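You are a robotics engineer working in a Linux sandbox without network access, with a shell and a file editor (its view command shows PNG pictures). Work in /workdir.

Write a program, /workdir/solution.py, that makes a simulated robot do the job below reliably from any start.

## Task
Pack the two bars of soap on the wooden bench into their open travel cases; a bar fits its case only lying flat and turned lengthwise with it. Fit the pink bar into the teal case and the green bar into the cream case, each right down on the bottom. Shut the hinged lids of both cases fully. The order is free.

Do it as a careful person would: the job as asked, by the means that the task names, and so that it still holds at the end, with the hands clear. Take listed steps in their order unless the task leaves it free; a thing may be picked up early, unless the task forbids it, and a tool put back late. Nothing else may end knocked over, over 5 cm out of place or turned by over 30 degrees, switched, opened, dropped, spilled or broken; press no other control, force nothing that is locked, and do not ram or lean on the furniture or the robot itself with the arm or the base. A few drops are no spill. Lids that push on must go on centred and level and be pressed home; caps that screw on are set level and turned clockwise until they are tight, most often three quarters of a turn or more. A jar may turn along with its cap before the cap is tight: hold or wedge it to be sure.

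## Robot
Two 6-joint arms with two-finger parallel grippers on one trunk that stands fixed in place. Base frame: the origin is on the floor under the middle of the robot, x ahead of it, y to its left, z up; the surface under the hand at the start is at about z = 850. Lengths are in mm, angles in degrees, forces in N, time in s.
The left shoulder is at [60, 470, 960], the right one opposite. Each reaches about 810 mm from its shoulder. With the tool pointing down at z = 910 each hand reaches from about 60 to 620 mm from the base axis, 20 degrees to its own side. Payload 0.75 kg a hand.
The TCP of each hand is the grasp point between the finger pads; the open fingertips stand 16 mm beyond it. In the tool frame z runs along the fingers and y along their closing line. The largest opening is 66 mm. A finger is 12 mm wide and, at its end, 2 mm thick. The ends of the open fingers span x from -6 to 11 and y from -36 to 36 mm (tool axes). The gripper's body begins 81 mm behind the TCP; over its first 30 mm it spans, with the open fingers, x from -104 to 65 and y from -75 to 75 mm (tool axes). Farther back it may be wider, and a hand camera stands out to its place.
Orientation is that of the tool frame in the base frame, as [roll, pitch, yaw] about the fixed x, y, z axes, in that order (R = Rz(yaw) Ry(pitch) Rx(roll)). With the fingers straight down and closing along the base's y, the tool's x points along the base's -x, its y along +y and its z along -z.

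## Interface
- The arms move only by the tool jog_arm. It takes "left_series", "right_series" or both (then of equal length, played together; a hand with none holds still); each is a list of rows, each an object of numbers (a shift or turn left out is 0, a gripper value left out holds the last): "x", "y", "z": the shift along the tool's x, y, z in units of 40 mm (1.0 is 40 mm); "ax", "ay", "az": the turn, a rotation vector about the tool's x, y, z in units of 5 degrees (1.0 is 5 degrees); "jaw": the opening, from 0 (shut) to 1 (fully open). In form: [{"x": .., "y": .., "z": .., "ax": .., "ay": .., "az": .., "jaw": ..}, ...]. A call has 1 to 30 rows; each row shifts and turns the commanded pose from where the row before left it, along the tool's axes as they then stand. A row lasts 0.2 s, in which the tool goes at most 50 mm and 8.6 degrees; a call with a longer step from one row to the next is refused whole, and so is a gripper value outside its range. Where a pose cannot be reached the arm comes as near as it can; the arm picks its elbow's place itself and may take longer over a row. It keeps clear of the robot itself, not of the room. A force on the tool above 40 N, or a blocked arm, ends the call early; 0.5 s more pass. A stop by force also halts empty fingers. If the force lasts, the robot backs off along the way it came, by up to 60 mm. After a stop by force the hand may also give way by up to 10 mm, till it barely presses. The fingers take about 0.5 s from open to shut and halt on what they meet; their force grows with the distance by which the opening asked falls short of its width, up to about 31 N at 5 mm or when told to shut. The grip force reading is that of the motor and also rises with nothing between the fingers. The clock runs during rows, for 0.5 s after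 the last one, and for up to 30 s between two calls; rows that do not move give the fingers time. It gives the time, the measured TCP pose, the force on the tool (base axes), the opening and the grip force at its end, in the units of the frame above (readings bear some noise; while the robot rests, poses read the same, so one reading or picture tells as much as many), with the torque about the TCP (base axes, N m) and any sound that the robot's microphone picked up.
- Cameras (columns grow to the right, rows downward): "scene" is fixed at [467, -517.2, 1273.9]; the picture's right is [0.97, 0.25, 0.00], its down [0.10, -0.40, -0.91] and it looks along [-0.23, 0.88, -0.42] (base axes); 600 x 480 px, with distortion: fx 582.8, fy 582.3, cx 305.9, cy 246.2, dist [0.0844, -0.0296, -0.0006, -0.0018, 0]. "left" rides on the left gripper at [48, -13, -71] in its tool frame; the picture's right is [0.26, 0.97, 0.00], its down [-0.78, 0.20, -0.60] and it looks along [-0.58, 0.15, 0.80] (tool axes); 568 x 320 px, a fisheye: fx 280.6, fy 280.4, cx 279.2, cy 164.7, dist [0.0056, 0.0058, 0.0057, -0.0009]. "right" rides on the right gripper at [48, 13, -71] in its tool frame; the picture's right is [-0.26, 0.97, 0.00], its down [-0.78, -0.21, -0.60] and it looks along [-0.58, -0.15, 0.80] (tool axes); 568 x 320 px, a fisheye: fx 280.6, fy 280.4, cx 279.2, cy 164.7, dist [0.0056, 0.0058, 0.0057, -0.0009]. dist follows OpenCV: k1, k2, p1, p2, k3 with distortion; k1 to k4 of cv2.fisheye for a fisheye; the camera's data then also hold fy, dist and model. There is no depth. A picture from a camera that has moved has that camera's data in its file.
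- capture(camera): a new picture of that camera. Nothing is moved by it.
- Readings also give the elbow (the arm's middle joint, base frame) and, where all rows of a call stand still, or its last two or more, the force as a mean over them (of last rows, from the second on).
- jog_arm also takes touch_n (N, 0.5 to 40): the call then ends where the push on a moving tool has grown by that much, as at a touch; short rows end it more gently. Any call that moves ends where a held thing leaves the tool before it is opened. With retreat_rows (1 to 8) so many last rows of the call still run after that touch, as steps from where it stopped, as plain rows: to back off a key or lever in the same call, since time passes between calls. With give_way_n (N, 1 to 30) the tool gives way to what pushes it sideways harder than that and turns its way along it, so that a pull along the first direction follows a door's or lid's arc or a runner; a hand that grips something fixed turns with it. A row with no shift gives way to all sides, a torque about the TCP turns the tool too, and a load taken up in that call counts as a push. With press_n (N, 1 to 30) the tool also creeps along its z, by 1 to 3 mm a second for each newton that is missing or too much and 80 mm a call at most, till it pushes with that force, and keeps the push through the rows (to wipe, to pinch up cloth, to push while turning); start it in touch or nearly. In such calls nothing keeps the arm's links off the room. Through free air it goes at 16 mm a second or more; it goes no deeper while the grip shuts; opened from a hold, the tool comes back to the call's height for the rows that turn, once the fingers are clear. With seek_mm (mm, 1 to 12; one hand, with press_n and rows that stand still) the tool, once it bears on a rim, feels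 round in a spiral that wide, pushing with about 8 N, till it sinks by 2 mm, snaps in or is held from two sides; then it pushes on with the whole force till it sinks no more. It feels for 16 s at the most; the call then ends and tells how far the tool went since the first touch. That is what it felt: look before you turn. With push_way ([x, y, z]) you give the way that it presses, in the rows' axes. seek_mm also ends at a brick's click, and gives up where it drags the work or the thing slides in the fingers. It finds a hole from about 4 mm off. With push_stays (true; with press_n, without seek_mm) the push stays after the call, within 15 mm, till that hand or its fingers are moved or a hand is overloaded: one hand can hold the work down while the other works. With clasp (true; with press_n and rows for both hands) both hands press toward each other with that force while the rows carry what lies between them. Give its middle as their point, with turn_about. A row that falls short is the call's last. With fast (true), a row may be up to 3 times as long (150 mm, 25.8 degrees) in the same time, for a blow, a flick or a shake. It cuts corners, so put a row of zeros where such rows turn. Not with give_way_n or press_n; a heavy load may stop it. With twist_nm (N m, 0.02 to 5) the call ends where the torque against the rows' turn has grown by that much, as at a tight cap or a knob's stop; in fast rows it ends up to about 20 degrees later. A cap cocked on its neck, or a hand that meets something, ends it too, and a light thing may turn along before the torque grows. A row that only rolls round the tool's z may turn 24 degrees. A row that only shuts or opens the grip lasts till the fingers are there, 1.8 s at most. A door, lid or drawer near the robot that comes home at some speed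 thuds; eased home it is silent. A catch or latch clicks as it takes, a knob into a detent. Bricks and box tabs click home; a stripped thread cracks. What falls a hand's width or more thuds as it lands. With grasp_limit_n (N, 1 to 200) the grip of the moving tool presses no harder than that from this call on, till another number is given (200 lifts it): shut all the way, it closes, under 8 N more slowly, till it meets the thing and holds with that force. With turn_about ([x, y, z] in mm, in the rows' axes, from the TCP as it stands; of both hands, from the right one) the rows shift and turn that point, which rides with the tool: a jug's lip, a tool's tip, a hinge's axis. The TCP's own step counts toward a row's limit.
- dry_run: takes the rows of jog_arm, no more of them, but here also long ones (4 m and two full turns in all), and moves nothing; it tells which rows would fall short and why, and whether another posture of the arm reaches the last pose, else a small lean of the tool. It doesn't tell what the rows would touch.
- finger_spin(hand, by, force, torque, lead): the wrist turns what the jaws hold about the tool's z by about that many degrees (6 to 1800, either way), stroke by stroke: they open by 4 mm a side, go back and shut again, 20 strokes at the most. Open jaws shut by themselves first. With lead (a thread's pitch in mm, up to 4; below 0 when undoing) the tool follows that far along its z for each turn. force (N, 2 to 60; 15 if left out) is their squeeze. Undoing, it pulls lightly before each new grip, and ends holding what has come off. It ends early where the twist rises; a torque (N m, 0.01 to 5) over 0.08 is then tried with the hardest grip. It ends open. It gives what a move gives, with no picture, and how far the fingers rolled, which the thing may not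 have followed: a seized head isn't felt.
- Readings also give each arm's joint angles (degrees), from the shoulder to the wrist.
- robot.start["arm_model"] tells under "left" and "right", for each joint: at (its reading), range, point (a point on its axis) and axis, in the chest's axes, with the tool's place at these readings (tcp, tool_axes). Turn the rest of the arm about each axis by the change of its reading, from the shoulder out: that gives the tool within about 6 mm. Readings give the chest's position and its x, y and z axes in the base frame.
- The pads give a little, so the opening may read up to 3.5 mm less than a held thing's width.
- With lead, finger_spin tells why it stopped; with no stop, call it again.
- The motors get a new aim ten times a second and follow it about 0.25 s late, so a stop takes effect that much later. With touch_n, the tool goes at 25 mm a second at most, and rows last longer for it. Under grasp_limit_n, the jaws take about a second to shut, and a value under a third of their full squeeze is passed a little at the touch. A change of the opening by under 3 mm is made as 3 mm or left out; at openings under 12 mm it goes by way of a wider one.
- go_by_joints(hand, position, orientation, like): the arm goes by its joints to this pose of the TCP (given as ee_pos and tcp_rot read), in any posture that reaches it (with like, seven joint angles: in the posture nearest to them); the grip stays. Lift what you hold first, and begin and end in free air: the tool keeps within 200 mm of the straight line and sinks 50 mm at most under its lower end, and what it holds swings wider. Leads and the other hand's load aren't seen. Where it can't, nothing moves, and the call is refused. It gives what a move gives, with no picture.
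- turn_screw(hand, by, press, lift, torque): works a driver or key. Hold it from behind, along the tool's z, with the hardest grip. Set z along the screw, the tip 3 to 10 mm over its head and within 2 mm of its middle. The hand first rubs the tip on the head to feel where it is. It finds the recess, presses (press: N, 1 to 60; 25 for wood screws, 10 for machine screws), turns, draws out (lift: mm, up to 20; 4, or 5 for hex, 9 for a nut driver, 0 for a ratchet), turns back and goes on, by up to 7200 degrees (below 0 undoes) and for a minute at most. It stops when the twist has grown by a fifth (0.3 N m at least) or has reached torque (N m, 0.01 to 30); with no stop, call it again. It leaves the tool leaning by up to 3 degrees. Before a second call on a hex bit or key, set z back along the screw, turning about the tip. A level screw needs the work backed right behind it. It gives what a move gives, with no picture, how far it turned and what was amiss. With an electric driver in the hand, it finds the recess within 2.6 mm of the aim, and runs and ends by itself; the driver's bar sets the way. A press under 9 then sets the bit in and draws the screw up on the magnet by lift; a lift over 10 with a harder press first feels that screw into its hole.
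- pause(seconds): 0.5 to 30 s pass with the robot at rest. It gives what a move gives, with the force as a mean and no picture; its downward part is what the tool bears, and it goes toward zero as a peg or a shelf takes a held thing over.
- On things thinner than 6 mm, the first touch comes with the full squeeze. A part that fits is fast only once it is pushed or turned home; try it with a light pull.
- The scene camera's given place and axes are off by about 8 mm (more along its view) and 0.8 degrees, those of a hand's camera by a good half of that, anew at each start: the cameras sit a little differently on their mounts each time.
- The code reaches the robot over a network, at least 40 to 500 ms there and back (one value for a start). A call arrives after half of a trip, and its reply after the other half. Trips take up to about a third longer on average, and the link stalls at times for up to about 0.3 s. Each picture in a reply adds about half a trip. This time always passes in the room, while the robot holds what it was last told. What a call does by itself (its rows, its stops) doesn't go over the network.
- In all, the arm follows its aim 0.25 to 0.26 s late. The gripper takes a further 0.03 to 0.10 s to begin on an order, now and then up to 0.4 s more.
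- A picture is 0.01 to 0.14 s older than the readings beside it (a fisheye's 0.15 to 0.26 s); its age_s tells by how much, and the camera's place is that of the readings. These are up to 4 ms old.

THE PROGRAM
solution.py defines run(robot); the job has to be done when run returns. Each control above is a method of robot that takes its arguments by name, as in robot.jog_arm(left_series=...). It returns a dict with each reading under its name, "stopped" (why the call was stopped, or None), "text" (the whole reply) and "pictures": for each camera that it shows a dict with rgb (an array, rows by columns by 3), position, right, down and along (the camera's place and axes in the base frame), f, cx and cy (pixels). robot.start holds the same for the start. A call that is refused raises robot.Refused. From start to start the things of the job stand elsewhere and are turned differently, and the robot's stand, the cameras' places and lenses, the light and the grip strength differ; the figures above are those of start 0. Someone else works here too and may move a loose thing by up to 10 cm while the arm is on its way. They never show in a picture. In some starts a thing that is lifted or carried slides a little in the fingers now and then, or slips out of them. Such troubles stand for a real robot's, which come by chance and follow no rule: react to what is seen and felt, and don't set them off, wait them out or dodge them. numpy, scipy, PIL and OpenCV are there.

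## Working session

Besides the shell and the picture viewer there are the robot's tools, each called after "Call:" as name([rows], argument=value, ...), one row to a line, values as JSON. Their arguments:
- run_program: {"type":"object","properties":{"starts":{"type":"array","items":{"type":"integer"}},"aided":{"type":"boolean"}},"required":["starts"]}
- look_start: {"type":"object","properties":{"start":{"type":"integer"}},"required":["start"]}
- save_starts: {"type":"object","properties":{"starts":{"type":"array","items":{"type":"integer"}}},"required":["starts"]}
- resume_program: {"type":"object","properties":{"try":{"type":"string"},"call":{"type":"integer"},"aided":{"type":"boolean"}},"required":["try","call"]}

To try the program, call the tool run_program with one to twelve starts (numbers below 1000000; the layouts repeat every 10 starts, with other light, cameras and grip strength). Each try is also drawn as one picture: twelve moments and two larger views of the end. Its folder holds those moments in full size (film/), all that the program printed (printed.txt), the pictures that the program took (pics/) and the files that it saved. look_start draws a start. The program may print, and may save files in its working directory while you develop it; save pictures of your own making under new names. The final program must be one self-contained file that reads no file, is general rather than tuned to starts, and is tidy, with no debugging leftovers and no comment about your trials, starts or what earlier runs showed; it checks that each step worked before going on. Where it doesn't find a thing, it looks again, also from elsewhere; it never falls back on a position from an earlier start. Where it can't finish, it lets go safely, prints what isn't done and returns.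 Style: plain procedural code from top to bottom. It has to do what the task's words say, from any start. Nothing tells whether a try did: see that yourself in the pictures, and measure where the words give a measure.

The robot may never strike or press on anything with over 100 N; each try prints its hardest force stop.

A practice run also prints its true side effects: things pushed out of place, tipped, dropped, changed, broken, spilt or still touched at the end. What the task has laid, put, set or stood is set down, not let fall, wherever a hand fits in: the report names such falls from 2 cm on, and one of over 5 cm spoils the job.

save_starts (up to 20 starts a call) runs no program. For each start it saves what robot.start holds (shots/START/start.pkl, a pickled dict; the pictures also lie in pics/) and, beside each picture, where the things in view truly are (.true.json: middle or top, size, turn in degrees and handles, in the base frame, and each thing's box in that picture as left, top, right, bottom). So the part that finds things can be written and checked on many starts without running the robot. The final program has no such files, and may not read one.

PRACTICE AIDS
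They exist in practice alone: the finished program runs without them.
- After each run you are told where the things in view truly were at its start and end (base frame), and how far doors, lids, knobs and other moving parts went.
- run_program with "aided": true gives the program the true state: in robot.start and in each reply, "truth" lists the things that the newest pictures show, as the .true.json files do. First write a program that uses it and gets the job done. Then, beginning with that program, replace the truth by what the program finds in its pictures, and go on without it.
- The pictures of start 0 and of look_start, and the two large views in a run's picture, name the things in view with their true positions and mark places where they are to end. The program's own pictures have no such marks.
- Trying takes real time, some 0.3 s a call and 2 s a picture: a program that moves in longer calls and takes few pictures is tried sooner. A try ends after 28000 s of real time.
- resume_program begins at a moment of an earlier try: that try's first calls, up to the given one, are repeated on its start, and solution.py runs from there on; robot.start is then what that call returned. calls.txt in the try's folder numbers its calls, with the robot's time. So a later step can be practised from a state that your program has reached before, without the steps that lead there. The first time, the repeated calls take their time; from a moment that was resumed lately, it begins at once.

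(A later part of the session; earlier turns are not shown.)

Call:
run_program(starts=[1000,1001,1002,1003,1004,1005,1006,1007,1008,1009])

```text
start 1000: the program ran to its end; ended at 241 s after 146 calls; force stops 0; side effects: none; picture: runs/024_start1000/film.png
truly, at the start (base frame, mm): soap bar middle [371.0, 390.0, 863.0], turned -125.0 degrees; soap case top [422.0, 261.0, 854.0], turned -87.0 degrees; soap case lid middle [476.0, 264.0, 905.0], turned to 125.3 degrees (shut 0.0, open 130.0); soap bar middle [338.0, -53.0, 863.0], turned 29.0 degrees; soap case top [401.0, 53.0, 854.0], turned 32.0 degrees; soap case lid middle [372.0, 98.0, 905.0], turned to 125.3 degrees (shut 0.0, open 130.0); soap case middle [401.0, 53.0, 865.0], turned 32.0 degrees; soap case middle [422.0, 261.0, 865.0], turned -87.0 degrees; vitamin tablet middle [534.0, 262.0, 857.0], turned -90.0 degrees; vitamin tablet middle [534.0, 242.0, 857.0], turned -90.0 degrees; vitamin tablet middle [534.0, 222.0, 857.0], turned -90.0 degrees; tablet dish middle [545.0, 242.0, 857.0], turned -90.0 degrees; vitamin tablet middle [556.0, 262.0, 857.0], turned -90.0 degrees; vitamin tablet middle [556.0, 242.0, 857.0], turned -90.0 degrees; vitamin tablet middle [556.0, 222.0, 857.0], turned -90.0 degrees; crusher lever middle [655.0, -50.0, 968.0], turned to 85.0 degrees (shut 0.0, open 85.0)
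truly, at the end (base frame, mm): soap case top [422.0, 261.0, 854.0], turned -87.0 degrees; soap case lid middle [421.0, 261.0, 884.0], turned to 0.0 degrees (shut 0.0, open 130.0); soap bar middle [401.0, 53.0, 867.0], turned 33.0 degrees; soap case top [401.0, 53.0, 854.0], turned 32.0 degrees; soap case lid middle [401.0, 52.0, 884.0], turned to -0.0 degrees (shut 0.0, open 130.0); soap case middle [422.0, 261.0, 865.0], turned -87.0 degrees; rinse cup middle [560.0, -410.0, 893.0], turned -90.0 degrees; rechargeable battery middle [531.0, 585.0, 861.0], turned 180.0 degrees; rechargeable battery middle [552.0, 585.0, 861.0], turned 180.0 degrees; nail brush middle [560.0, -300.0, 867.0], turned 5.0 degrees; cell dish middle [562.0, 585.0, 858.0], turned -90.0 degrees; vitamin tablet middle [534.0, 262.0, 857.0], turned -90.0 degrees; rechargeable battery middle [573.0, 585.0, 861.0], turned 180.0 degrees; vitamin tablet middle [534.0, 242.0, 857.0], turned -90.0 degrees; vitamin tablet middle [556.0, 262.0, 857.0], turned -90.0 degrees; rechargeable battery middle [594.0, 585.0, 861.0], turned 180.0 degrees
truly, parts that move: soap case lid turns from 0 (shut) to 130 (open) degrees: 125.3 at the start, 0 to 125.7 on the way, 0 at the end; soap case lid turns from 0 (shut) to 130 (open) degrees: 125.3 at the start, -0 to 125.3 on the way, -0 at the end; crusher lever turns from 0 (shut) to 85 (open) degrees: 85 at the start, 85 to 85 on the way, 85 at the end; yellow monday lid turns from 0 (shut) to 115 (open) degrees: -0 at the start, -0 to -0 on the way, -0 at the end; yellow tuesday lid turns from 0 (shut) to 115 (open) degrees: -0 at the start, -0 to -0 on the way, -0 at the end; yellow wednesday lid turns from 0 (shut) to 115 (open) degrees: -0 at the start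, -0 to -0 on the way, -0 at the end; yellow sunday lid turns from 0 (shut) to 115 (open) degrees: -0 at the start, -0 to -0 on the way, -0 at the end; travel drawer slides from 0 (shut) to 328 (open) mm: 0 at the start, 0 to 0 on the way, 0 at the end

start 1001: the program ran to its end; ended at 214 s after 132 calls; force stops 0; side effects: none; picture: runs/024_start1001/film.png
truly, at the start (base frame, mm): soap bar middle [308.0, 454.0, 863.0], turned -143.0 degrees; soap case top [449.0, 254.0, 854.0], turned 109.0 degrees; soap case lid middle [398.0, 237.0, 905.0], turned to 125.3 degrees (shut 0.0, open 130.0); soap bar middle [274.0, -66.0, 863.0], turned -11.0 degrees; soap case top [494.0, 17.0, 854.0], turned 18.0 degrees; soap case lid middle [477.0, 68.0, 905.0], turned to 125.3 degrees (shut 0.0, open 130.0); soap case middle [494.0, 17.0, 865.0], turned 18.0 degrees; soap case middle [449.0, 254.0, 865.0], turned 109.0 degrees; vitamin tablet middle [534.0, 213.0, 857.0], turned -90.0 degrees; vitamin tablet middle [534.0, 233.0, 857.0], turned -90.0 degrees; crusher lever middle [655.0, -50.0, 968.0], turned to 85.0 degrees (shut 0.0, open 85.0); vitamin tablet middle [534.0, 253.0, 857.0], turned -90.0 degrees; sponge middle [560.0, -210.0, 866.0]; tablet dish middle [545.0, 233.0, 857.0], turned -90.0 degrees; vitamin tablet middle [556.0, 213.0, 857.0], turned -90.0 degrees; vitamin tablet middle [556.0, 233.0, 857.0], turned -90.0 degrees
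truly, at the end (base frame, mm): soap bar middle [449.0, 254.0, 867.0], turned 109.0 degrees; soap case lid middle [449.0, 254.0, 884.0], turned to -0.0 degrees (shut 0.0, open 130.0); soap bar middle [499.0, 16.0, 867.0], turned 17.0 degrees; soap case top [494.0, 16.0, 854.0], turned 18.0 degrees; soap case lid middle [494.0, 16.0, 884.0], turned to -0.0 degrees (shut 0.0, open 130.0); soap case middle [449.0, 254.0, 865.0], turned 109.0 degrees; rinse cup middle [560.0, -410.0, 893.0], turned -90.0 degrees; nail brush middle [560.0, -300.0, 867.0], turned 5.0 degrees; vitamin tablet middle [534.0, 253.0, 857.0], turned -90.0 degrees; vitamin tablet middle [534.0, 233.0, 857.0], turned -90.0 degrees; vitamin tablet middle [556.0, 253.0, 857.0], turned -90.0 degrees; tablet dish middle [545.0, 233.0, 857.0], turned -90.0 degrees; vitamin tablet middle [534.0, 213.0, 857.0], turned -90.0 degrees; vitamin tablet middle [556.0, 233.0, 857.0], turned -90.0 degrees; vitamin tablet middle [556.0, 213.0, 857.0], turned -90.0 degrees; sponge middle [560.0, -210.0, 866.0]
truly, parts that move: soap case lid turns from 0 (shut) to 130 (open) degrees: 125.3 at the start, -0 to 125.3 on the way, -0 at the end; soap case lid turns from 0 (shut) to 130 (open) degrees: 125.3 at the start, -0 to 125.3 on the way, -0 at the end; crusher lever turns from 0 (shut) to 85 (open) degrees: 85 at the start, 85 to 85 on the way, 85 at the end; yellow monday lid turns from 0 (shut) to 115 (open) degrees: -0 at the start, -0 to -0 on the way, -0 at the end; yellow tuesday lid turns from 0 (shut) to 115 (open) degrees: -0 at the start, -0 to -0 on the way, -0 at the end; yellow wednesday lid turns from 0 (shut) to 115 (open) degrees: -0 at the start, -0 to -0 on the way, -0 at the end; soap case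 lid turns from 0 (shut) to 130 (open) degrees: 125.3 at the start, 80 to 125.3 on the way, 80 at the end; yellow thursday lid turns from 0 (shut) to 115 (open) degrees: -0 at the start, -0 to -0 on the way, -0 at the end

start 1002: the program ran to its end; ended at 247 s after 155 calls; force stops 0; side effects: none; picture: runs/024_start1002/film.png
truly, at the start (base frame, mm): soap bar middle [294.0, 272.0, 863.0], turned 84.0 degrees; soap case top [331.0, 71.0, 854.0], turned 102.0 degrees; soap case lid middle [278.0, 60.0, 905.0], turned to 125.3 degrees (shut 0.0, open 130.0); soap bar middle [312.0, -135.0, 863.0], turned 110.0 degrees; soap case top [415.0, -100.0, 854.0], turned -3.0 degrees; soap case lid middle [417.0, -46.0, 905.0], turned to 125.3 degrees (shut 0.0, open 130.0); soap case middle [331.0, 71.0, 865.0], turned 102.0 degrees; vitamin tablet middle [421.0, 150.0, 857.0], turned -90.0 degrees; vitamin tablet middle [421.0, 130.0, 857.0], turned -90.0 degrees; vitamin tablet middle [421.0, 110.0, 857.0], turned -90.0 degrees; tablet dish middle [432.0, 130.0, 857.0], turned -90.0 degrees; vitamin tablet middle [443.0, 150.0, 857.0], turned -90.0 degrees; vitamin tablet middle [443.0, 130.0, 857.0], turned -90.0 degrees; vitamin tablet middle [443.0, 110.0, 857.0], turned -90.0 degrees; soap case middle [415.0, -100.0, 865.0], turned -3.0 degrees; yellow tuesday lid middle [520.0, 160.0, 872.0], turned to -0.0 degrees (shut 0.0, open 115.0)
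truly, at the end (base frame, mm): soap bar middle [331.0, 71.0, 867.0], turned 102.0 degrees; soap case top [331.0, 72.0, 854.0], turned 102.0 degrees; soap case lid middle [331.0, 72.0, 884.0], turned to -0.0 degrees (shut 0.0, open 130.0); soap bar middle [415.0, -100.0, 867.0], turned -2.0 degrees; soap case top [415.0, -100.0, 854.0], turned -3.0 degrees; soap case lid middle [415.0, -100.0, 884.0], turned to 0.1 degrees (shut 0.0, open 130.0); rinse cup middle [560.0, -460.0, 893.0], turned -90.0 degrees; rechargeable battery middle [531.0, 535.0, 861.0], turned 180.0 degrees; nail brush middle [560.0, -350.0, 867.0], turned 5.0 degrees; rechargeable battery middle [552.0, 535.0, 861.0], turned 180.0 degrees; cell dish middle [562.0, 535.0, 858.0], turned -90.0 degrees; rechargeable battery middle [573.0, 535.0, 861.0], turned 180.0 degrees; sponge middle [560.0, -260.0, 866.0]; vitamin tablet middle [421.0, 150.0, 857.0], turned -90.0 degrees; yellow monday lid middle [520.0, 190.0, 872.0], turned to -0.0 degrees (shut 0.0, open 115.0); vitamin tablet middle [443.0, 150.0, 857.0], turned -90.0 degrees
truly, parts that move: soap case lid turns from 0 (shut) to 130 (open) degrees: 125.3 at the start, 125.3 to 125.3 on the way, 125.3 at the end; soap case lid turns from 0 (shut) to 130 (open) degrees: 125.3 at the start, 125.3 to 125.3 on the way, 125.3 at the end; yellow tuesday lid turns from 0 (shut) to 115 (open) degrees: -0 at the start, -0 to -0 on the way, -0 at the end; yellow sunday lid turns from 0 (shut) to 115 (open) degrees: -0 at the start, -0 to -0 on the way, -0 at the end; yellow saturday lid turns from 0 (shut) to 115 (open) degrees: -0 at the start, -0 to -0 on the way, -0 at the end; yellow monday lid turns from 0 (shut) to 115 (open) degrees: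 -0 at the start, -0 to -0 on the way, -0 at the end; yellow thursday lid turns from 0 (shut) to 115 (open) degrees: -0 at the start, -0 to -0 on the way, -0 at the end; yellow wednesday lid turns from 0 (shut) to 115 (open) degrees: -0 at the start, -0 to -0 on the way, -0 at the end

start 1003: the program ran to its end; ended at 202 s after 128 calls; force stops 0; side effects: none; picture: runs/024_start1003/film.png
truly, at the start (base frame, mm): soap bar middle [412.0, 328.0, 863.0], turned 24.0 degrees; soap case top [462.0, 124.0, 854.0], turned -50.0 degrees; soap case lid middle [503.0, 159.0, 905.0], turned to 125.3 degrees (shut 0.0, open 130.0); soap bar middle [303.0, -192.0, 863.0], turned -97.0 degrees; soap case top [438.0, -16.0, 854.0], turned 43.0 degrees; soap case lid middle [401.0, 23.0, 905.0], turned to 125.3 degrees (shut 0.0, open 130.0); soap case middle [438.0, -16.0, 865.0], turned 43.0 degrees; soap case middle [462.0, 124.0, 865.0], turned -50.0 degrees; sponge middle [560.0, -210.0, 866.0]; nail brush middle [560.0, -300.0, 867.0], turned 5.0 degrees; crusher lever middle [655.0, -50.0, 968.0], turned to 85.0 degrees (shut 0.0, open 85.0); vitamin tablet middle [569.0, 200.0, 857.0], turned -90.0 degrees; vitamin tablet middle [569.0, 180.0, 857.0], turned -90.0 degrees; vitamin tablet middle [569.0, 160.0, 857.0], turned -90.0 degrees; tablet dish middle [580.0, 180.0, 857.0], turned -90.0 degrees; vitamin tablet middle [591.0, 200.0, 857.0], turned -90.0 degrees
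truly, at the end (base frame, mm): soap case top [462.0, 124.0, 854.0], turned -50.0 degrees; soap case lid middle [462.0, 123.0, 884.0], turned to -0.0 degrees (shut 0.0, open 130.0); soap bar middle [441.0, -14.0, 867.0], turned -137.0 degrees; soap case top [439.0, -15.0, 854.0], turned 43.0 degrees; soap case lid middle [439.0, -16.0, 884.0], turned to -0.0 degrees (shut 0.0, open 130.0); rinse cup middle [560.0, -410.0, 893.0], turned -90.0 degrees; rechargeable battery middle [531.0, 585.0, 861.0], turned 180.0 degrees; rechargeable battery middle [552.0, 585.0, 861.0], turned 180.0 degrees; nail brush middle [560.0, -300.0, 867.0], turned 5.0 degrees; cell dish middle [562.0, 585.0, 858.0], turned -90.0 degrees; rechargeable battery middle [573.0, 585.0, 861.0], turned 180.0 degrees; rechargeable battery middle [594.0, 585.0, 861.0], turned 180.0 degrees; sponge middle [560.0, -210.0, 866.0]; soap case middle [462.0, 124.0, 865.0], turned -50.0 degrees; vitamin tablet middle [569.0, 200.0, 857.0], turned -90.0 degrees; vitamin tablet middle [569.0, 180.0, 857.0], turned -90.0 degrees
truly, parts that move: soap case lid turns from 0 (shut) to 130 (open) degrees: 125.3 at the start, 125.3 to 125.3 on the way, 125.3 at the end; soap case lid turns from 0 (shut) to 130 (open) degrees: 125.3 at the start, 125.3 to 125.8 on the way, 125.8 at the end; crusher lever turns from 0 (shut) to 85 (open) degrees: 85 at the start, 85 to 85 on the way, 85 at the end; yellow wednesday lid turns from 0 (shut) to 115 (open) degrees: -0 at the start, -0 to -0 on the way, -0 at the end; yellow monday lid turns from 0 (shut) to 115 (open) degrees: -0 at the start, -0 to -0 on the way, -0 at the end; yellow tuesday lid turns from 0 (shut) to 115 (open) degrees: -0 at the start, -0 to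 -0 on the way, -0 at the end; yellow friday lid turns from 0 (shut) to 115 (open) degrees: -0 at the start, -0 to -0 on the way, -0 at the end; soap case lid turns from 0 (shut) to 130 (open) degrees: 125.3 at the start, 125.3 to 125.3 on the way, 125.3 at the end

start 1004: the program ran to its end; ended at 255 s after 134 calls; force stops 0; side effects: none; picture: runs/024_start1004/film.png
truly, at the start (base frame, mm): soap bar middle [346.0, 415.0, 863.0], turned 139.0 degrees; soap case top [405.0, 205.0, 854.0], turned 122.0 degrees; soap case lid middle [359.0, 176.0, 905.0], turned to 125.3 degrees (shut 0.0, open 130.0); soap bar middle [316.0, -129.0, 863.0], turned 87.0 degrees; soap case top [391.0, 5.0, 854.0], turned 179.0 degrees; soap case lid middle [390.0, -49.0, 905.0], turned to 125.3 degrees (shut 0.0, open 130.0); soap case middle [391.0, 5.0, 865.0], turned 179.0 degrees; soap case middle [405.0, 205.0, 865.0], turned 122.0 degrees; vitamin tablet middle [534.0, 162.0, 857.0], turned -90.0 degrees; crusher lever middle [655.0, -100.0, 968.0], turned to 85.0 degrees (shut 0.0, open 85.0); sponge middle [560.0, -260.0, 866.0]; vitamin tablet middle [534.0, 182.0, 857.0], turned -90.0 degrees; vitamin tablet middle [556.0, 162.0, 857.0], turned -90.0 degrees; tablet dish middle [545.0, 182.0, 857.0], turned -90.0 degrees; vitamin tablet middle [534.0, 202.0, 857.0], turned -90.0 degrees; yellow sunday lid middle [633.0, 62.0, 872.0], turned to -0.0 degrees (shut 0.0, open 115.0)
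truly, at the end (base frame, mm): soap bar middle [407.0, 208.0, 867.0], turned 122.0 degrees; soap case top [411.0, 210.0, 854.0], turned 122.0 degrees; soap case lid middle [411.0, 210.0, 884.0], turned to -0.0 degrees (shut 0.0, open 130.0); soap bar middle [391.0, 4.0, 867.0], turned -3.0 degrees; soap case top [391.0, 5.0, 854.0], turned 179.0 degrees; soap case lid middle [391.0, 5.0, 884.0], turned to -0.0 degrees (shut 0.0, open 130.0); rinse cup middle [560.0, -460.0, 893.0], turned -90.0 degrees; rechargeable battery middle [531.0, 535.0, 861.0], turned 180.0 degrees; nail brush middle [560.0, -350.0, 867.0], turned 5.0 degrees; soap case middle [411.0, 210.0, 865.0], turned 122.0 degrees; cell dish middle [562.0, 535.0, 858.0], turned -90.0 degrees; sponge middle [560.0, -260.0, 866.0]; vitamin tablet middle [534.0, 202.0, 857.0], turned -90.0 degrees; vitamin tablet middle [534.0, 182.0, 857.0], turned -90.0 degrees; vitamin tablet middle [556.0, 202.0, 857.0], turned -90.0 degrees; tablet dish middle [545.0, 182.0, 857.0], turned -90.0 degrees
truly, parts that move: soap case lid turns from 0 (shut) to 130 (open) degrees: 125.3 at the start, 125.3 to 125.8 on the way, 125.8 at the end; soap case lid turns from 0 (shut) to 130 (open) degrees: 125.3 at the start, -0 to 126 on the way, -0 at the end; crusher lever turns from 0 (shut) to 85 (open) degrees: 85 at the start, 85 to 85 on the way, 85 at the end; yellow sunday lid turns from 0 (shut) to 115 (open) degrees: -0 at the start, -0 to -0 on the way, -0 at the end; yellow tuesday lid turns from 0 (shut) to 115 (open) degrees: -0 at the start, -0 to -0 on the way, -0 at the end; yellow monday lid turns from 0 (shut) to 115 (open) degrees: -0 at the start, -0 to -0 on the way, -0 at the end; yellow wednesday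 lid turns from 0 (shut) to 115 (open) degrees: -0 at the start, -0 to -0 on the way, -0 at the end; soap case lid turns from 0 (shut) to 130 (open) degrees: 127 at the start, 127 to 127 on the way, 127 at the end

start 1005: the program ran to its end; ended at 235 s after 148 calls; force stops 0; side effects: none; picture: runs/024_start1005/film.png
truly, at the start (base frame, mm): soap bar middle [390.0, 311.0, 863.0], turned -154.0 degrees; soap case top [535.0, 209.0, 854.0], turned 7.0 degrees; soap case lid middle [528.0, 262.0, 905.0], turned to 125.3 degrees (shut 0.0, open 130.0); soap bar middle [450.0, -44.0, 863.0], turned 158.0 degrees; soap case lid middle [523.0, 49.0, 905.0], turned to 125.3 degrees (shut 0.0, open 130.0); soap case middle [481.0, 82.0, 865.0], turned -129.0 degrees; soap case middle [535.0, 209.0, 865.0], turned 7.0 degrees; vitamin tablet middle [584.0, 279.0, 857.0], turned -90.0 degrees; sponge middle [610.0, -260.0, 866.0]; vitamin tablet middle [584.0, 299.0, 857.0], turned -90.0 degrees; crusher lever middle [705.0, -100.0, 968.0], turned to 85.0 degrees (shut 0.0, open 85.0); vitamin tablet middle [584.0, 319.0, 857.0], turned -90.0 degrees; tablet dish middle [595.0, 299.0, 857.0], turned -90.0 degrees; vitamin tablet middle [606.0, 279.0, 857.0], turned -90.0 degrees; vitamin tablet middle [606.0, 299.0, 857.0], turned -90.0 degrees; vitamin tablet middle [606.0, 319.0, 857.0], turned -90.0 degrees
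truly, at the end (base frame, mm): soap case top [533.0, 209.0, 854.0], turned 11.0 degrees; soap case lid middle [533.0, 208.0, 884.0], turned to -0.0 degrees (shut 0.0, open 130.0); soap bar middle [479.0, 82.0, 867.0], turned 51.0 degrees; soap case top [480.0, 82.0, 854.0], turned -129.0 degrees; soap case lid middle [479.0, 82.0, 884.0], turned to -0.0 degrees (shut 0.0, open 130.0); rinse cup middle [610.0, -460.0, 893.0], turned -90.0 degrees; rechargeable battery middle [581.0, 535.0, 861.0], turned 180.0 degrees; vitamin tablet middle [584.0, 319.0, 857.0], turned -90.0 degrees; rechargeable battery middle [602.0, 535.0, 861.0], turned 180.0 degrees; nail brush middle [610.0, -350.0, 867.0], turned 5.0 degrees; vitamin tablet middle [584.0, 299.0, 857.0], turned -90.0 degrees; cell dish middle [612.0, 535.0, 858.0], turned -90.0 degrees; vitamin tablet middle [584.0, 279.0, 857.0], turned -90.0 degrees; soap case middle [533.0, 209.0, 865.0], turned 11.0 degrees; vitamin tablet middle [606.0, 319.0, 857.0], turned -90.0 degrees; tablet dish middle [595.0, 299.0, 857.0], turned -90.0 degrees
truly, parts that move: soap case lid turns from 0 (shut) to 130 (open) degrees: 125.3 at the start, 125.3 to 125.3 on the way, 125.3 at the end; soap case lid turns from 0 (shut) to 130 (open) degrees: 125.3 at the start, 125.3 to 126.2 on the way, 126.2 at the end; crusher lever turns from 0 (shut) to 85 (open) degrees: 85 at the start, 85 to 85 on the way, 85 at the end; yellow friday lid turns from 0 (shut) to 115 (open) degrees: -0 at the start, -0 to -0 on the way, -0 at the end; first aid drawer slides from 0 (shut) to 328 (open) mm: 0 at the start, 0 to 0 on the way, 0 at the end; yellow tuesday lid turns from 0 (shut) to 115 (open) degrees: -0 at the start, -0 to -0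 on the way, -0 at the end; yellow saturday lid turns from 0 (shut) to 115 (open) degrees: -0 at the start, -0 to -0 on the way, -0 at the end; yellow sunday lid turns from 0 (shut) to 115 (open) degrees: -0 at the start, -0 to -0 on the way, -0 at the end

start 1006: the program ran to its end; ended at 262 s after 130 calls; force stops 0; side effects: none; picture: runs/024_start1006/film.png
truly, at the start (base frame, mm): soap bar middle [345.0, 292.0, 863.0], turned 134.0 degrees; soap case lid middle [406.0, 44.0, 905.0], turned to 125.3 degrees (shut 0.0, open 130.0); soap bar middle [313.0, -197.0, 863.0], turned 56.0 degrees; soap case top [433.0, -107.0, 854.0], turned -83.0 degrees; soap case lid middle [486.0, -101.0, 905.0], turned to 125.3 degrees (shut 0.0, open 130.0); soap case middle [433.0, -107.0, 865.0], turned -83.0 degrees; soap case middle [460.0, 42.0, 865.0], turned 88.0 degrees; vitamin tablet middle [534.0, 99.0, 857.0], turned -90.0 degrees; vitamin tablet middle [534.0, 79.0, 857.0], turned -90.0 degrees; vitamin tablet middle [534.0, 59.0, 857.0], turned -90.0 degrees; tablet dish middle [545.0, 79.0, 857.0], turned -90.0 degrees; vitamin tablet middle [556.0, 99.0, 857.0], turned -90.0 degrees; vitamin tablet middle [556.0, 79.0, 857.0], turned -90.0 degrees; vitamin tablet middle [556.0, 59.0, 857.0], turned -90.0 degrees; sponge middle [560.0, -260.0, 866.0]; crusher lever middle [655.0, -100.0, 968.0], turned to 85.0 degrees (shut 0.0, open 85.0)
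truly, at the end (base frame, mm): soap bar middle [458.0, 41.0, 867.0], turned 87.0 degrees; soap case top [461.0, 41.0, 854.0], turned 88.0 degrees; soap case lid middle [461.0, 41.0, 884.0], turned to -0.0 degrees (shut 0.0, open 130.0); soap bar middle [431.0, -108.0, 867.0], turned 97.0 degrees; soap case top [433.0, -107.0, 854.0], turned -83.0 degrees; soap case lid middle [432.0, -107.0, 884.0], turned to -0.0 degrees (shut 0.0, open 130.0); rinse cup middle [560.0, -460.0, 893.0], turned -90.0 degrees; nail brush middle [560.0, -350.0, 867.0], turned 5.0 degrees; sponge middle [560.0, -260.0, 866.0]; soap case middle [433.0, -107.0, 865.0], turned -83.0 degrees
truly, parts that move: soap case lid turns from 0 (shut) to 130 (open) degrees: 125.3 at the start, 78.8 to 126 on the way, 78.8 at the end; soap case lid turns from 0 (shut) to 130 (open) degrees: 125.3 at the start, -0 to 125.3 on the way, -0 at the end; crusher lever turns from 0 (shut) to 85 (open) degrees: 85 at the start, 85 to 85 on the way, 85 at the end; yellow sunday lid turns from 0 (shut) to 115 (open) degrees: -0 at the start, -0 to -0 on the way, -0 at the end; travel drawer slides from 0 (shut) to 328 (open) mm: 0 at the start, 0 to 0 on the way, 0 at the end; yellow tuesday lid turns from 0 (shut) to 115 (open) degrees: -0 at the start, -0 to -0 on the way, -0 at the end; yellow wednesday lid turns from 0 (shut) to 115 (open) degrees: -0 at the start, -0 to -0 on the way, -0 at the end; first aid drawer slides from 0 (shut) to 328 (open) mm: 0 at the start, 0 to 0 on the way, 0 at the end

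start 1007: the program ran to its end; ended at 244 s after 143 calls; force stops 0; side effects: none; picture: runs/024_start1007/film.png
truly, at the start (base frame, mm): soap bar middle [291.0, 217.0, 863.0], turned 166.0 degrees; soap case top [357.0, 74.0, 854.0], turned -149.0 degrees; soap case lid middle [385.0, 28.0, 905.0], turned to 125.3 degrees (shut 0.0, open 130.0); soap bar middle [313.0, -262.0, 863.0], turned 31.0 degrees; soap case top [337.0, -104.0, 854.0], turned 21.0 degrees; soap case lid middle [317.0, -54.0, 905.0], turned to 125.3 degrees (shut 0.0, open 130.0); soap case middle [357.0, 74.0, 865.0], turned -149.0 degrees; vitamin tablet middle [491.0, 150.0, 857.0], turned -90.0 degrees; vitamin tablet middle [491.0, 130.0, 857.0], turned -90.0 degrees; vitamin tablet middle [491.0, 110.0, 857.0], turned -90.0 degrees; tablet dish middle [502.0, 130.0, 857.0], turned -90.0 degrees; soap case middle [337.0, -104.0, 865.0], turned 21.0 degrees; vitamin tablet middle [513.0, 150.0, 857.0], turned -90.0 degrees; vitamin tablet middle [513.0, 130.0, 857.0], turned -90.0 degrees; vitamin tablet middle [513.0, 110.0, 857.0], turned -90.0 degrees; yellow tuesday lid middle [590.0, 160.0, 872.0], turned to -0.0 degrees (shut 0.0, open 115.0)
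truly, at the end (base frame, mm): soap bar middle [357.0, 75.0, 867.0], turned 30.0 degrees; soap case top [358.0, 73.0, 854.0], turned -150.0 degrees; soap case lid middle [357.0, 74.0, 884.0], turned to -0.0 degrees (shut 0.0, open 130.0); soap bar middle [338.0, -104.0, 867.0], turned 21.0 degrees; soap case top [337.0, -104.0, 854.0], turned 21.0 degrees; soap case lid middle [337.0, -104.0, 884.0], turned to -0.0 degrees (shut 0.0, open 130.0); rinse cup middle [560.0, -460.0, 893.0], turned -90.0 degrees; nail brush middle [560.0, -350.0, 867.0], turned 5.0 degrees; sponge middle [560.0, -260.0, 866.0]; soap case middle [337.0, -104.0, 865.0], turned 21.0 degrees; vitamin tablet middle [491.0, 150.0, 857.0], turned -90.0 degrees; vitamin tablet middle [513.0, 150.0, 857.0], turned -90.0 degrees; vitamin tablet middle [491.0, 130.0, 857.0], turned -90.0 degrees; soap case middle [358.0, 73.0, 865.0], turned -150.0 degrees
truly, parts that move: soap case lid turns from 0 (shut) to 130 (open) degrees: 125.3 at the start, 125.3 to 125.3 on the way, 125.3 at the end; soap case lid turns from 0 (shut) to 130 (open) degrees: 125.3 at the start, -0 to 125.3 on the way, -0 at the end; yellow tuesday lid turns from 0 (shut) to 115 (open) degrees: -0 at the start, -0 to -0 on the way, -0 at the end; crusher lever turns from 0 (shut) to 85 (open) degrees: 85 at the start, 85 to 85 on the way, 85 at the end; yellow sunday lid turns from 0 (shut) to 115 (open) degrees: -0 at the start, -0 to -0 on the way, -0 at the end; yellow saturday lid turns from 0 (shut) to 115 (open) degrees: -0 at the start, -0 to -0 on the way, -0 at the end; first aid drawer slides from 0 (shut) to 328 (open) mm: 0 at the start, 0 to 0 on the way, 0 at the end; yellow monday lid turns from 0 (shut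) to 115 (open) degrees: -0 at the start, -0 to -0 on the way, -0 at the end

start 1008: the program ran to its end; ended at 236 s after 134 calls; force stops 0; side effects: none; picture: runs/024_start1008/film.png
truly, at the start (base frame, mm): soap bar middle [316.0, 199.0, 863.0], turned 12.0 degrees; soap case top [414.0, 97.0, 854.0], turned 68.0 degrees; soap case lid middle [364.0, 117.0, 905.0], turned to 125.3 degrees (shut 0.0, open 130.0); soap bar middle [319.0, -208.0, 863.0], turned 93.0 degrees; soap case top [436.0, -44.0, 854.0], turned 147.0 degrees; soap case lid middle [407.0, -89.0, 905.0], turned to 125.3 degrees (shut 0.0, open 130.0); soap case middle [414.0, 97.0, 865.0], turned 68.0 degrees; soap case middle [436.0, -44.0, 865.0], turned 147.0 degrees; vitamin tablet middle [534.0, 99.0, 857.0], turned -90.0 degrees; vitamin tablet middle [534.0, 119.0, 857.0], turned -90.0 degrees; vitamin tablet middle [534.0, 79.0, 857.0], turned -90.0 degrees; tablet dish middle [545.0, 99.0, 857.0], turned -90.0 degrees; vitamin tablet middle [556.0, 99.0, 857.0], turned -90.0 degrees; vitamin tablet middle [556.0, 119.0, 857.0], turned -90.0 degrees; vitamin tablet middle [556.0, 79.0, 857.0], turned -90.0 degrees; crusher lever middle [655.0, -100.0, 968.0], turned to 85.0 degrees (shut 0.0, open 85.0)
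truly, at the end (base frame, mm): soap bar middle [414.0, 96.0, 867.0], turned -112.0 degrees; soap case top [414.0, 97.0, 854.0], turned 67.0 degrees; soap case lid middle [414.0, 96.0, 884.0], turned to -0.0 degrees (shut 0.0, open 130.0); soap bar middle [437.0, -42.0, 867.0], turned -31.0 degrees; soap case top [436.0, -43.0, 854.0], turned 147.0 degrees; soap case lid middle [437.0, -43.0, 884.0], turned to -0.0 degrees (shut 0.0, open 130.0); rinse cup middle [560.0, -460.0, 893.0], turned -90.0 degrees; nail brush middle [560.0, -350.0, 867.0], turned 5.0 degrees; sponge middle [560.0, -260.0, 866.0]; soap case middle [414.0, 97.0, 865.0], turned 67.0 degrees
truly, parts that move: soap case lid turns from 0 (shut) to 130 (open) degrees: 125.3 at the start, 125.3 to 125.3 on the way, 125.3 at the end; soap case lid turns from 0 (shut) to 130 (open) degrees: 125.3 at the start, 79.1 to 125.9 on the way, 79.1 at the end; crusher lever turns from 0 (shut) to 85 (open) degrees: 85 at the start, 85 to 85 on the way, 85 at the end; travel drawer slides from 0 (shut) to 328 (open) mm: 0 at the start, 0 to 0 on the way, 0 at the end; yellow monday lid turns from 0 (shut) to 115 (open) degrees: -0 at the start, -0 to -0 on the way, -0 at the end; yellow tuesday lid turns from 0 (shut) to 115 (open) degrees: -0 at the start, -0 to -0 on the way, -0 at the end; first aid drawer slides from 0 (shut) to 328 (open) mm: 0 at the start, 0 to 0 on the way, 0 at the end; yellow thursday lid turns from 0 (shut) to 115 (open) degrees: -0 at the start, -0 to -0 on the way, -0 at the end

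start 1009: the program ran to its end; ended at 263 s after 137 calls; force stops 0; side effects: none; picture: runs/024_start1009/film.png
truly, at the start (base frame, mm): soap bar middle [269.0, 244.0, 863.0], turned -8.0 degrees; soap case top [410.0, 27.0, 854.0], turned 3.0 degrees; soap case lid middle [407.0, 81.0, 905.0], turned to 125.3 degrees (shut 0.0, open 130.0); soap bar middle [254.0, -260.0, 863.0], turned -78.0 degrees; soap case top [351.0, -136.0, 854.0], turned 99.0 degrees; soap case lid middle [298.0, -145.0, 905.0], turned to 125.3 degrees (shut 0.0, open 130.0); vitamin tablet middle [417.0, 110.0, 857.0], turned -90.0 degrees; vitamin tablet middle [417.0, 130.0, 857.0], turned -90.0 degrees; vitamin tablet middle [417.0, 150.0, 857.0], turned -90.0 degrees; tablet dish middle [428.0, 130.0, 857.0], turned -90.0 degrees; vitamin tablet middle [439.0, 110.0, 857.0], turned -90.0 degrees; soap case middle [410.0, 27.0, 865.0], turned 3.0 degrees; vitamin tablet middle [439.0, 130.0, 857.0], turned -90.0 degrees; vitamin tablet middle [439.0, 150.0, 857.0], turned -90.0 degrees; yellow thursday lid middle [516.0, 100.0, 872.0], turned to -0.0 degrees (shut 0.0, open 115.0); yellow wednesday lid middle [516.0, 130.0, 872.0], turned to -0.0 degrees (shut 0.0, open 115.0)
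truly, at the end (base frame, mm): soap case top [410.0, 28.0, 854.0], turned 3.0 degrees; soap case lid middle [410.0, 27.0, 884.0], turned to -0.0 degrees (shut 0.0, open 130.0); soap case top [351.0, -136.0, 854.0], turned 99.0 degrees; soap case lid middle [351.0, -136.0, 884.0], turned to -0.0 degrees (shut 0.0, open 130.0); rinse cup middle [560.0, -460.0, 893.0], turned -90.0 degrees; nail brush middle [560.0, -350.0, 867.0], turned 5.0 degrees; soap case middle [351.0, -136.0, 865.0], turned 99.0 degrees; sponge middle [560.0, -260.0, 866.0]; vitamin tablet middle [417.0, 150.0, 857.0], turned -90.0 degrees; vitamin tablet middle [439.0, 150.0, 857.0], turned -90.0 degrees; yellow monday lid middle [516.0, 190.0, 872.0], turned to -0.0 degrees (shut 0.0, open 115.0); vitamin tablet middle [417.0, 130.0, 857.0], turned -90.0 degrees; tablet dish middle [428.0, 130.0, 857.0], turned -90.0 degrees; vitamin tablet middle [439.0, 130.0, 857.0], turned -90.0 degrees; yellow tuesday lid middle [516.0, 160.0, 872.0], turned to -0.0 degrees (shut 0.0, open 115.0); vitamin tablet middle [417.0, 110.0, 857.0], turned -90.0 degrees
truly, parts that move: soap case lid turns from 0 (shut) to 130 (open) degrees: 125.3 at the start, -0 to 125.7 on the way, -0 at the end; soap case lid turns from 0 (shut) to 130 (open) degrees: 125.3 at the start, -0 to 126.5 on the way, -0 at the end; yellow thursday lid turns from 0 (shut) to 115 (open) degrees: -0 at the start, -0 to -0 on the way, -0 at the end; yellow wednesday lid turns from 0 (shut) to 115 (open) degrees: -0 at the start, -0 to -0 on the way, -0 at the end; yellow sunday lid turns from 0 (shut) to 115 (open) degrees: -0 at the start, -0 to -0 on the way, -0 at the end; yellow saturday lid turns from 0 (shut) to 115 (open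) degrees: -0 at the start, -0 to -0 on the way, -0 at the end; crusher lever turns from 0 (shut) to 85 (open) degrees: 85 at the start, 85 to 85 on the way, 85 at the end; yellow monday lid turns from 0 (shut) to 115 (open) degrees: -0 at the start, -0 to -0 on the way, -0 at the end
```

```bash
cd /workdir && for s in 0 1 2 3 4 5 6 7 8 9; do d=runs/024_start100$s; echo "== $d printed: $(cat $d/printed.txt | head -3)"; grep -n -i -E "left the tool|thud|stopped|refus" $d/calls.txt | cut -c1-200; echo "clicks: $(grep -c -i click $d/calls.txt)"; done; ls runs/024_start1000 runs/024_start1000/film; head -8 runs/024_start1000/calls.txt | cut -c1-250; ls runs/024_start1000/pics | head
```

```text
== runs/024_start1000 printed: 
clicks: 0
== runs/024_start1001 printed: 
clicks: 0
== runs/024_start1002 printed: 
clicks: 0
== runs/024_start1003 printed: 
clicks: 0
== runs/024_start1004 printed: 
clicks: 0
== runs/024_start1005 printed: 
clicks: 0
== runs/024_start1006 printed: 
clicks: 0
== runs/024_start1007 printed: 
clicks: 0
== runs/024_start1008 printed: 
clicks: 0
== runs/024_start1009 printed: 
clicks: 0
runs/024_start1000:
calls.txt
film
film.png
pics
printed.txt
solution.py

runs/024_start1000/film:
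00_0s.png
01_19s.png
02_33s.png
03_51s.png
04_75s.png
05_93s.png
06_105s.png
07_126s.png
08_154s.png
09_183s.png
10_210s.png
11_241s.png
1 0.9 s go_by_joints
2 3.3 s jog_arm
3 4.2 s go_by_joints
4 8.2 s jog_arm
5 8.2 s capture
6 10.6 s jog_arm
7 10.7 s capture
8 13.6 s jog_arm
000_left.json
000_left.png
000_right.json
000_right.png
000_scene.json
000_scene.png
006_right.json
006_right.png
008_right.json
008_right.png
```

View /workdir/runs/024_start1009/film.png

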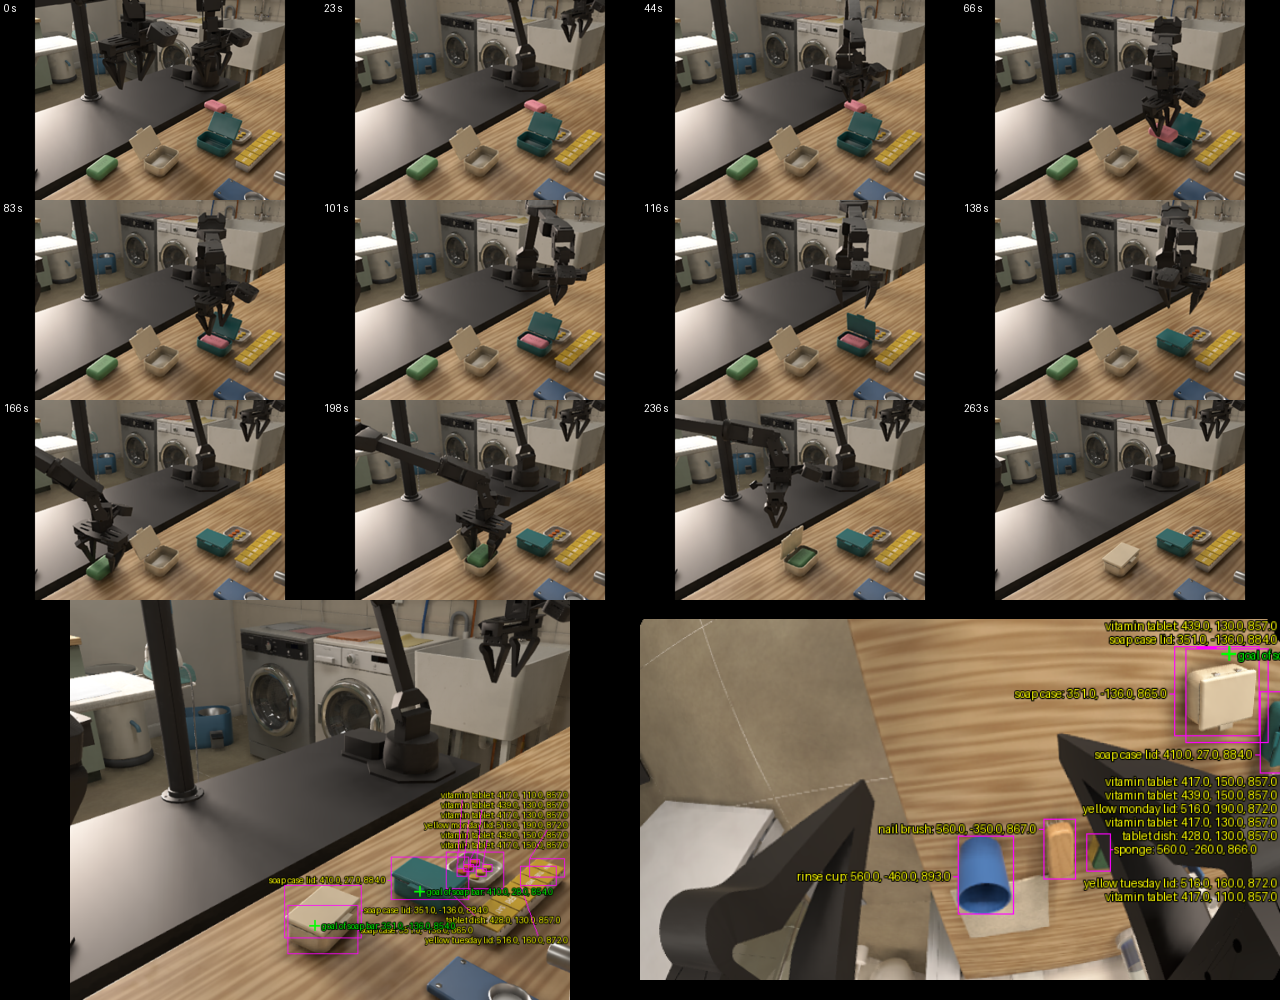

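```bash
cd /workdir && cat > fm.py <<'EOF'
import sys,glob,cv2,numpy as np
rows=[]
for d in sys.argv[2:]:
    fs=sorted(glob.glob(f'runs/{d}/film/*.png'))[:12]
    ims=[]
    for f in fs:
        im=cv2.imread(f); h,w=im.shape[:2]
        c=cv2.resize(im[int(h*.36):,int(w*.15):],(300,180),interpolation=cv2.INTER_AREA)
        cv2.putText(c,d[-4:]+' '+f.split('_')[-1][:-4],(3,14),0,.5,(0,255,255),1); ims.append(c)
    rows+= [np.hstack(ims[:6]),np.hstack(ims[6:])]
cv2.imwrite(sys.argv[1],np.vstack(rows))
EOF
python3 fm.py /tmp/fa.png 024_start1000 024_start1002 024_start1003; python3 fm.py /tmp/fb.png 024_start1005 024_start1007 024_start1001; python3 fm.py /tmp/fc.png 024_start1004 024_start1006 024_start1008; for s in 0 1 2 3 4 5 6 7 8 9; do d=runs/024_start100$s; echo "$d go_by_joints: $(grep go_by_joints $d/calls.txt | awk '{printf "#%s@%s ",$1,$2}') captures $(grep -c capture $d/calls.txt)"; done
```

```text
runs/024_start1000 go_by_joints: #1@0.9 #3@4.2  captures 51
runs/024_start1001 go_by_joints: #1@0.9 #3@5.0  captures 44
runs/024_start1002 go_by_joints: #1@1.4 #3@5.9 #89@145.1  captures 54
runs/024_start1003 go_by_joints: #1@0.9 #3@5.2  captures 44
runs/024_start1004 go_by_joints: #1@1.1 #3@5.0  captures 44
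runs/024_start1005 go_by_joints: #1@0.9 #3@4.7  captures 50
runs/024_start1006 go_by_joints: #1@1.1 #3@6.3  captures 45
runs/024_start1007 go_by_joints: #1@1.0 #3@5.7  captures 50
runs/024_start1008 go_by_joints: #1@1.0 #3@5.9  captures 45
runs/024_start1009 go_by_joints: #1@1.1 #3@6.5  captures 46
```

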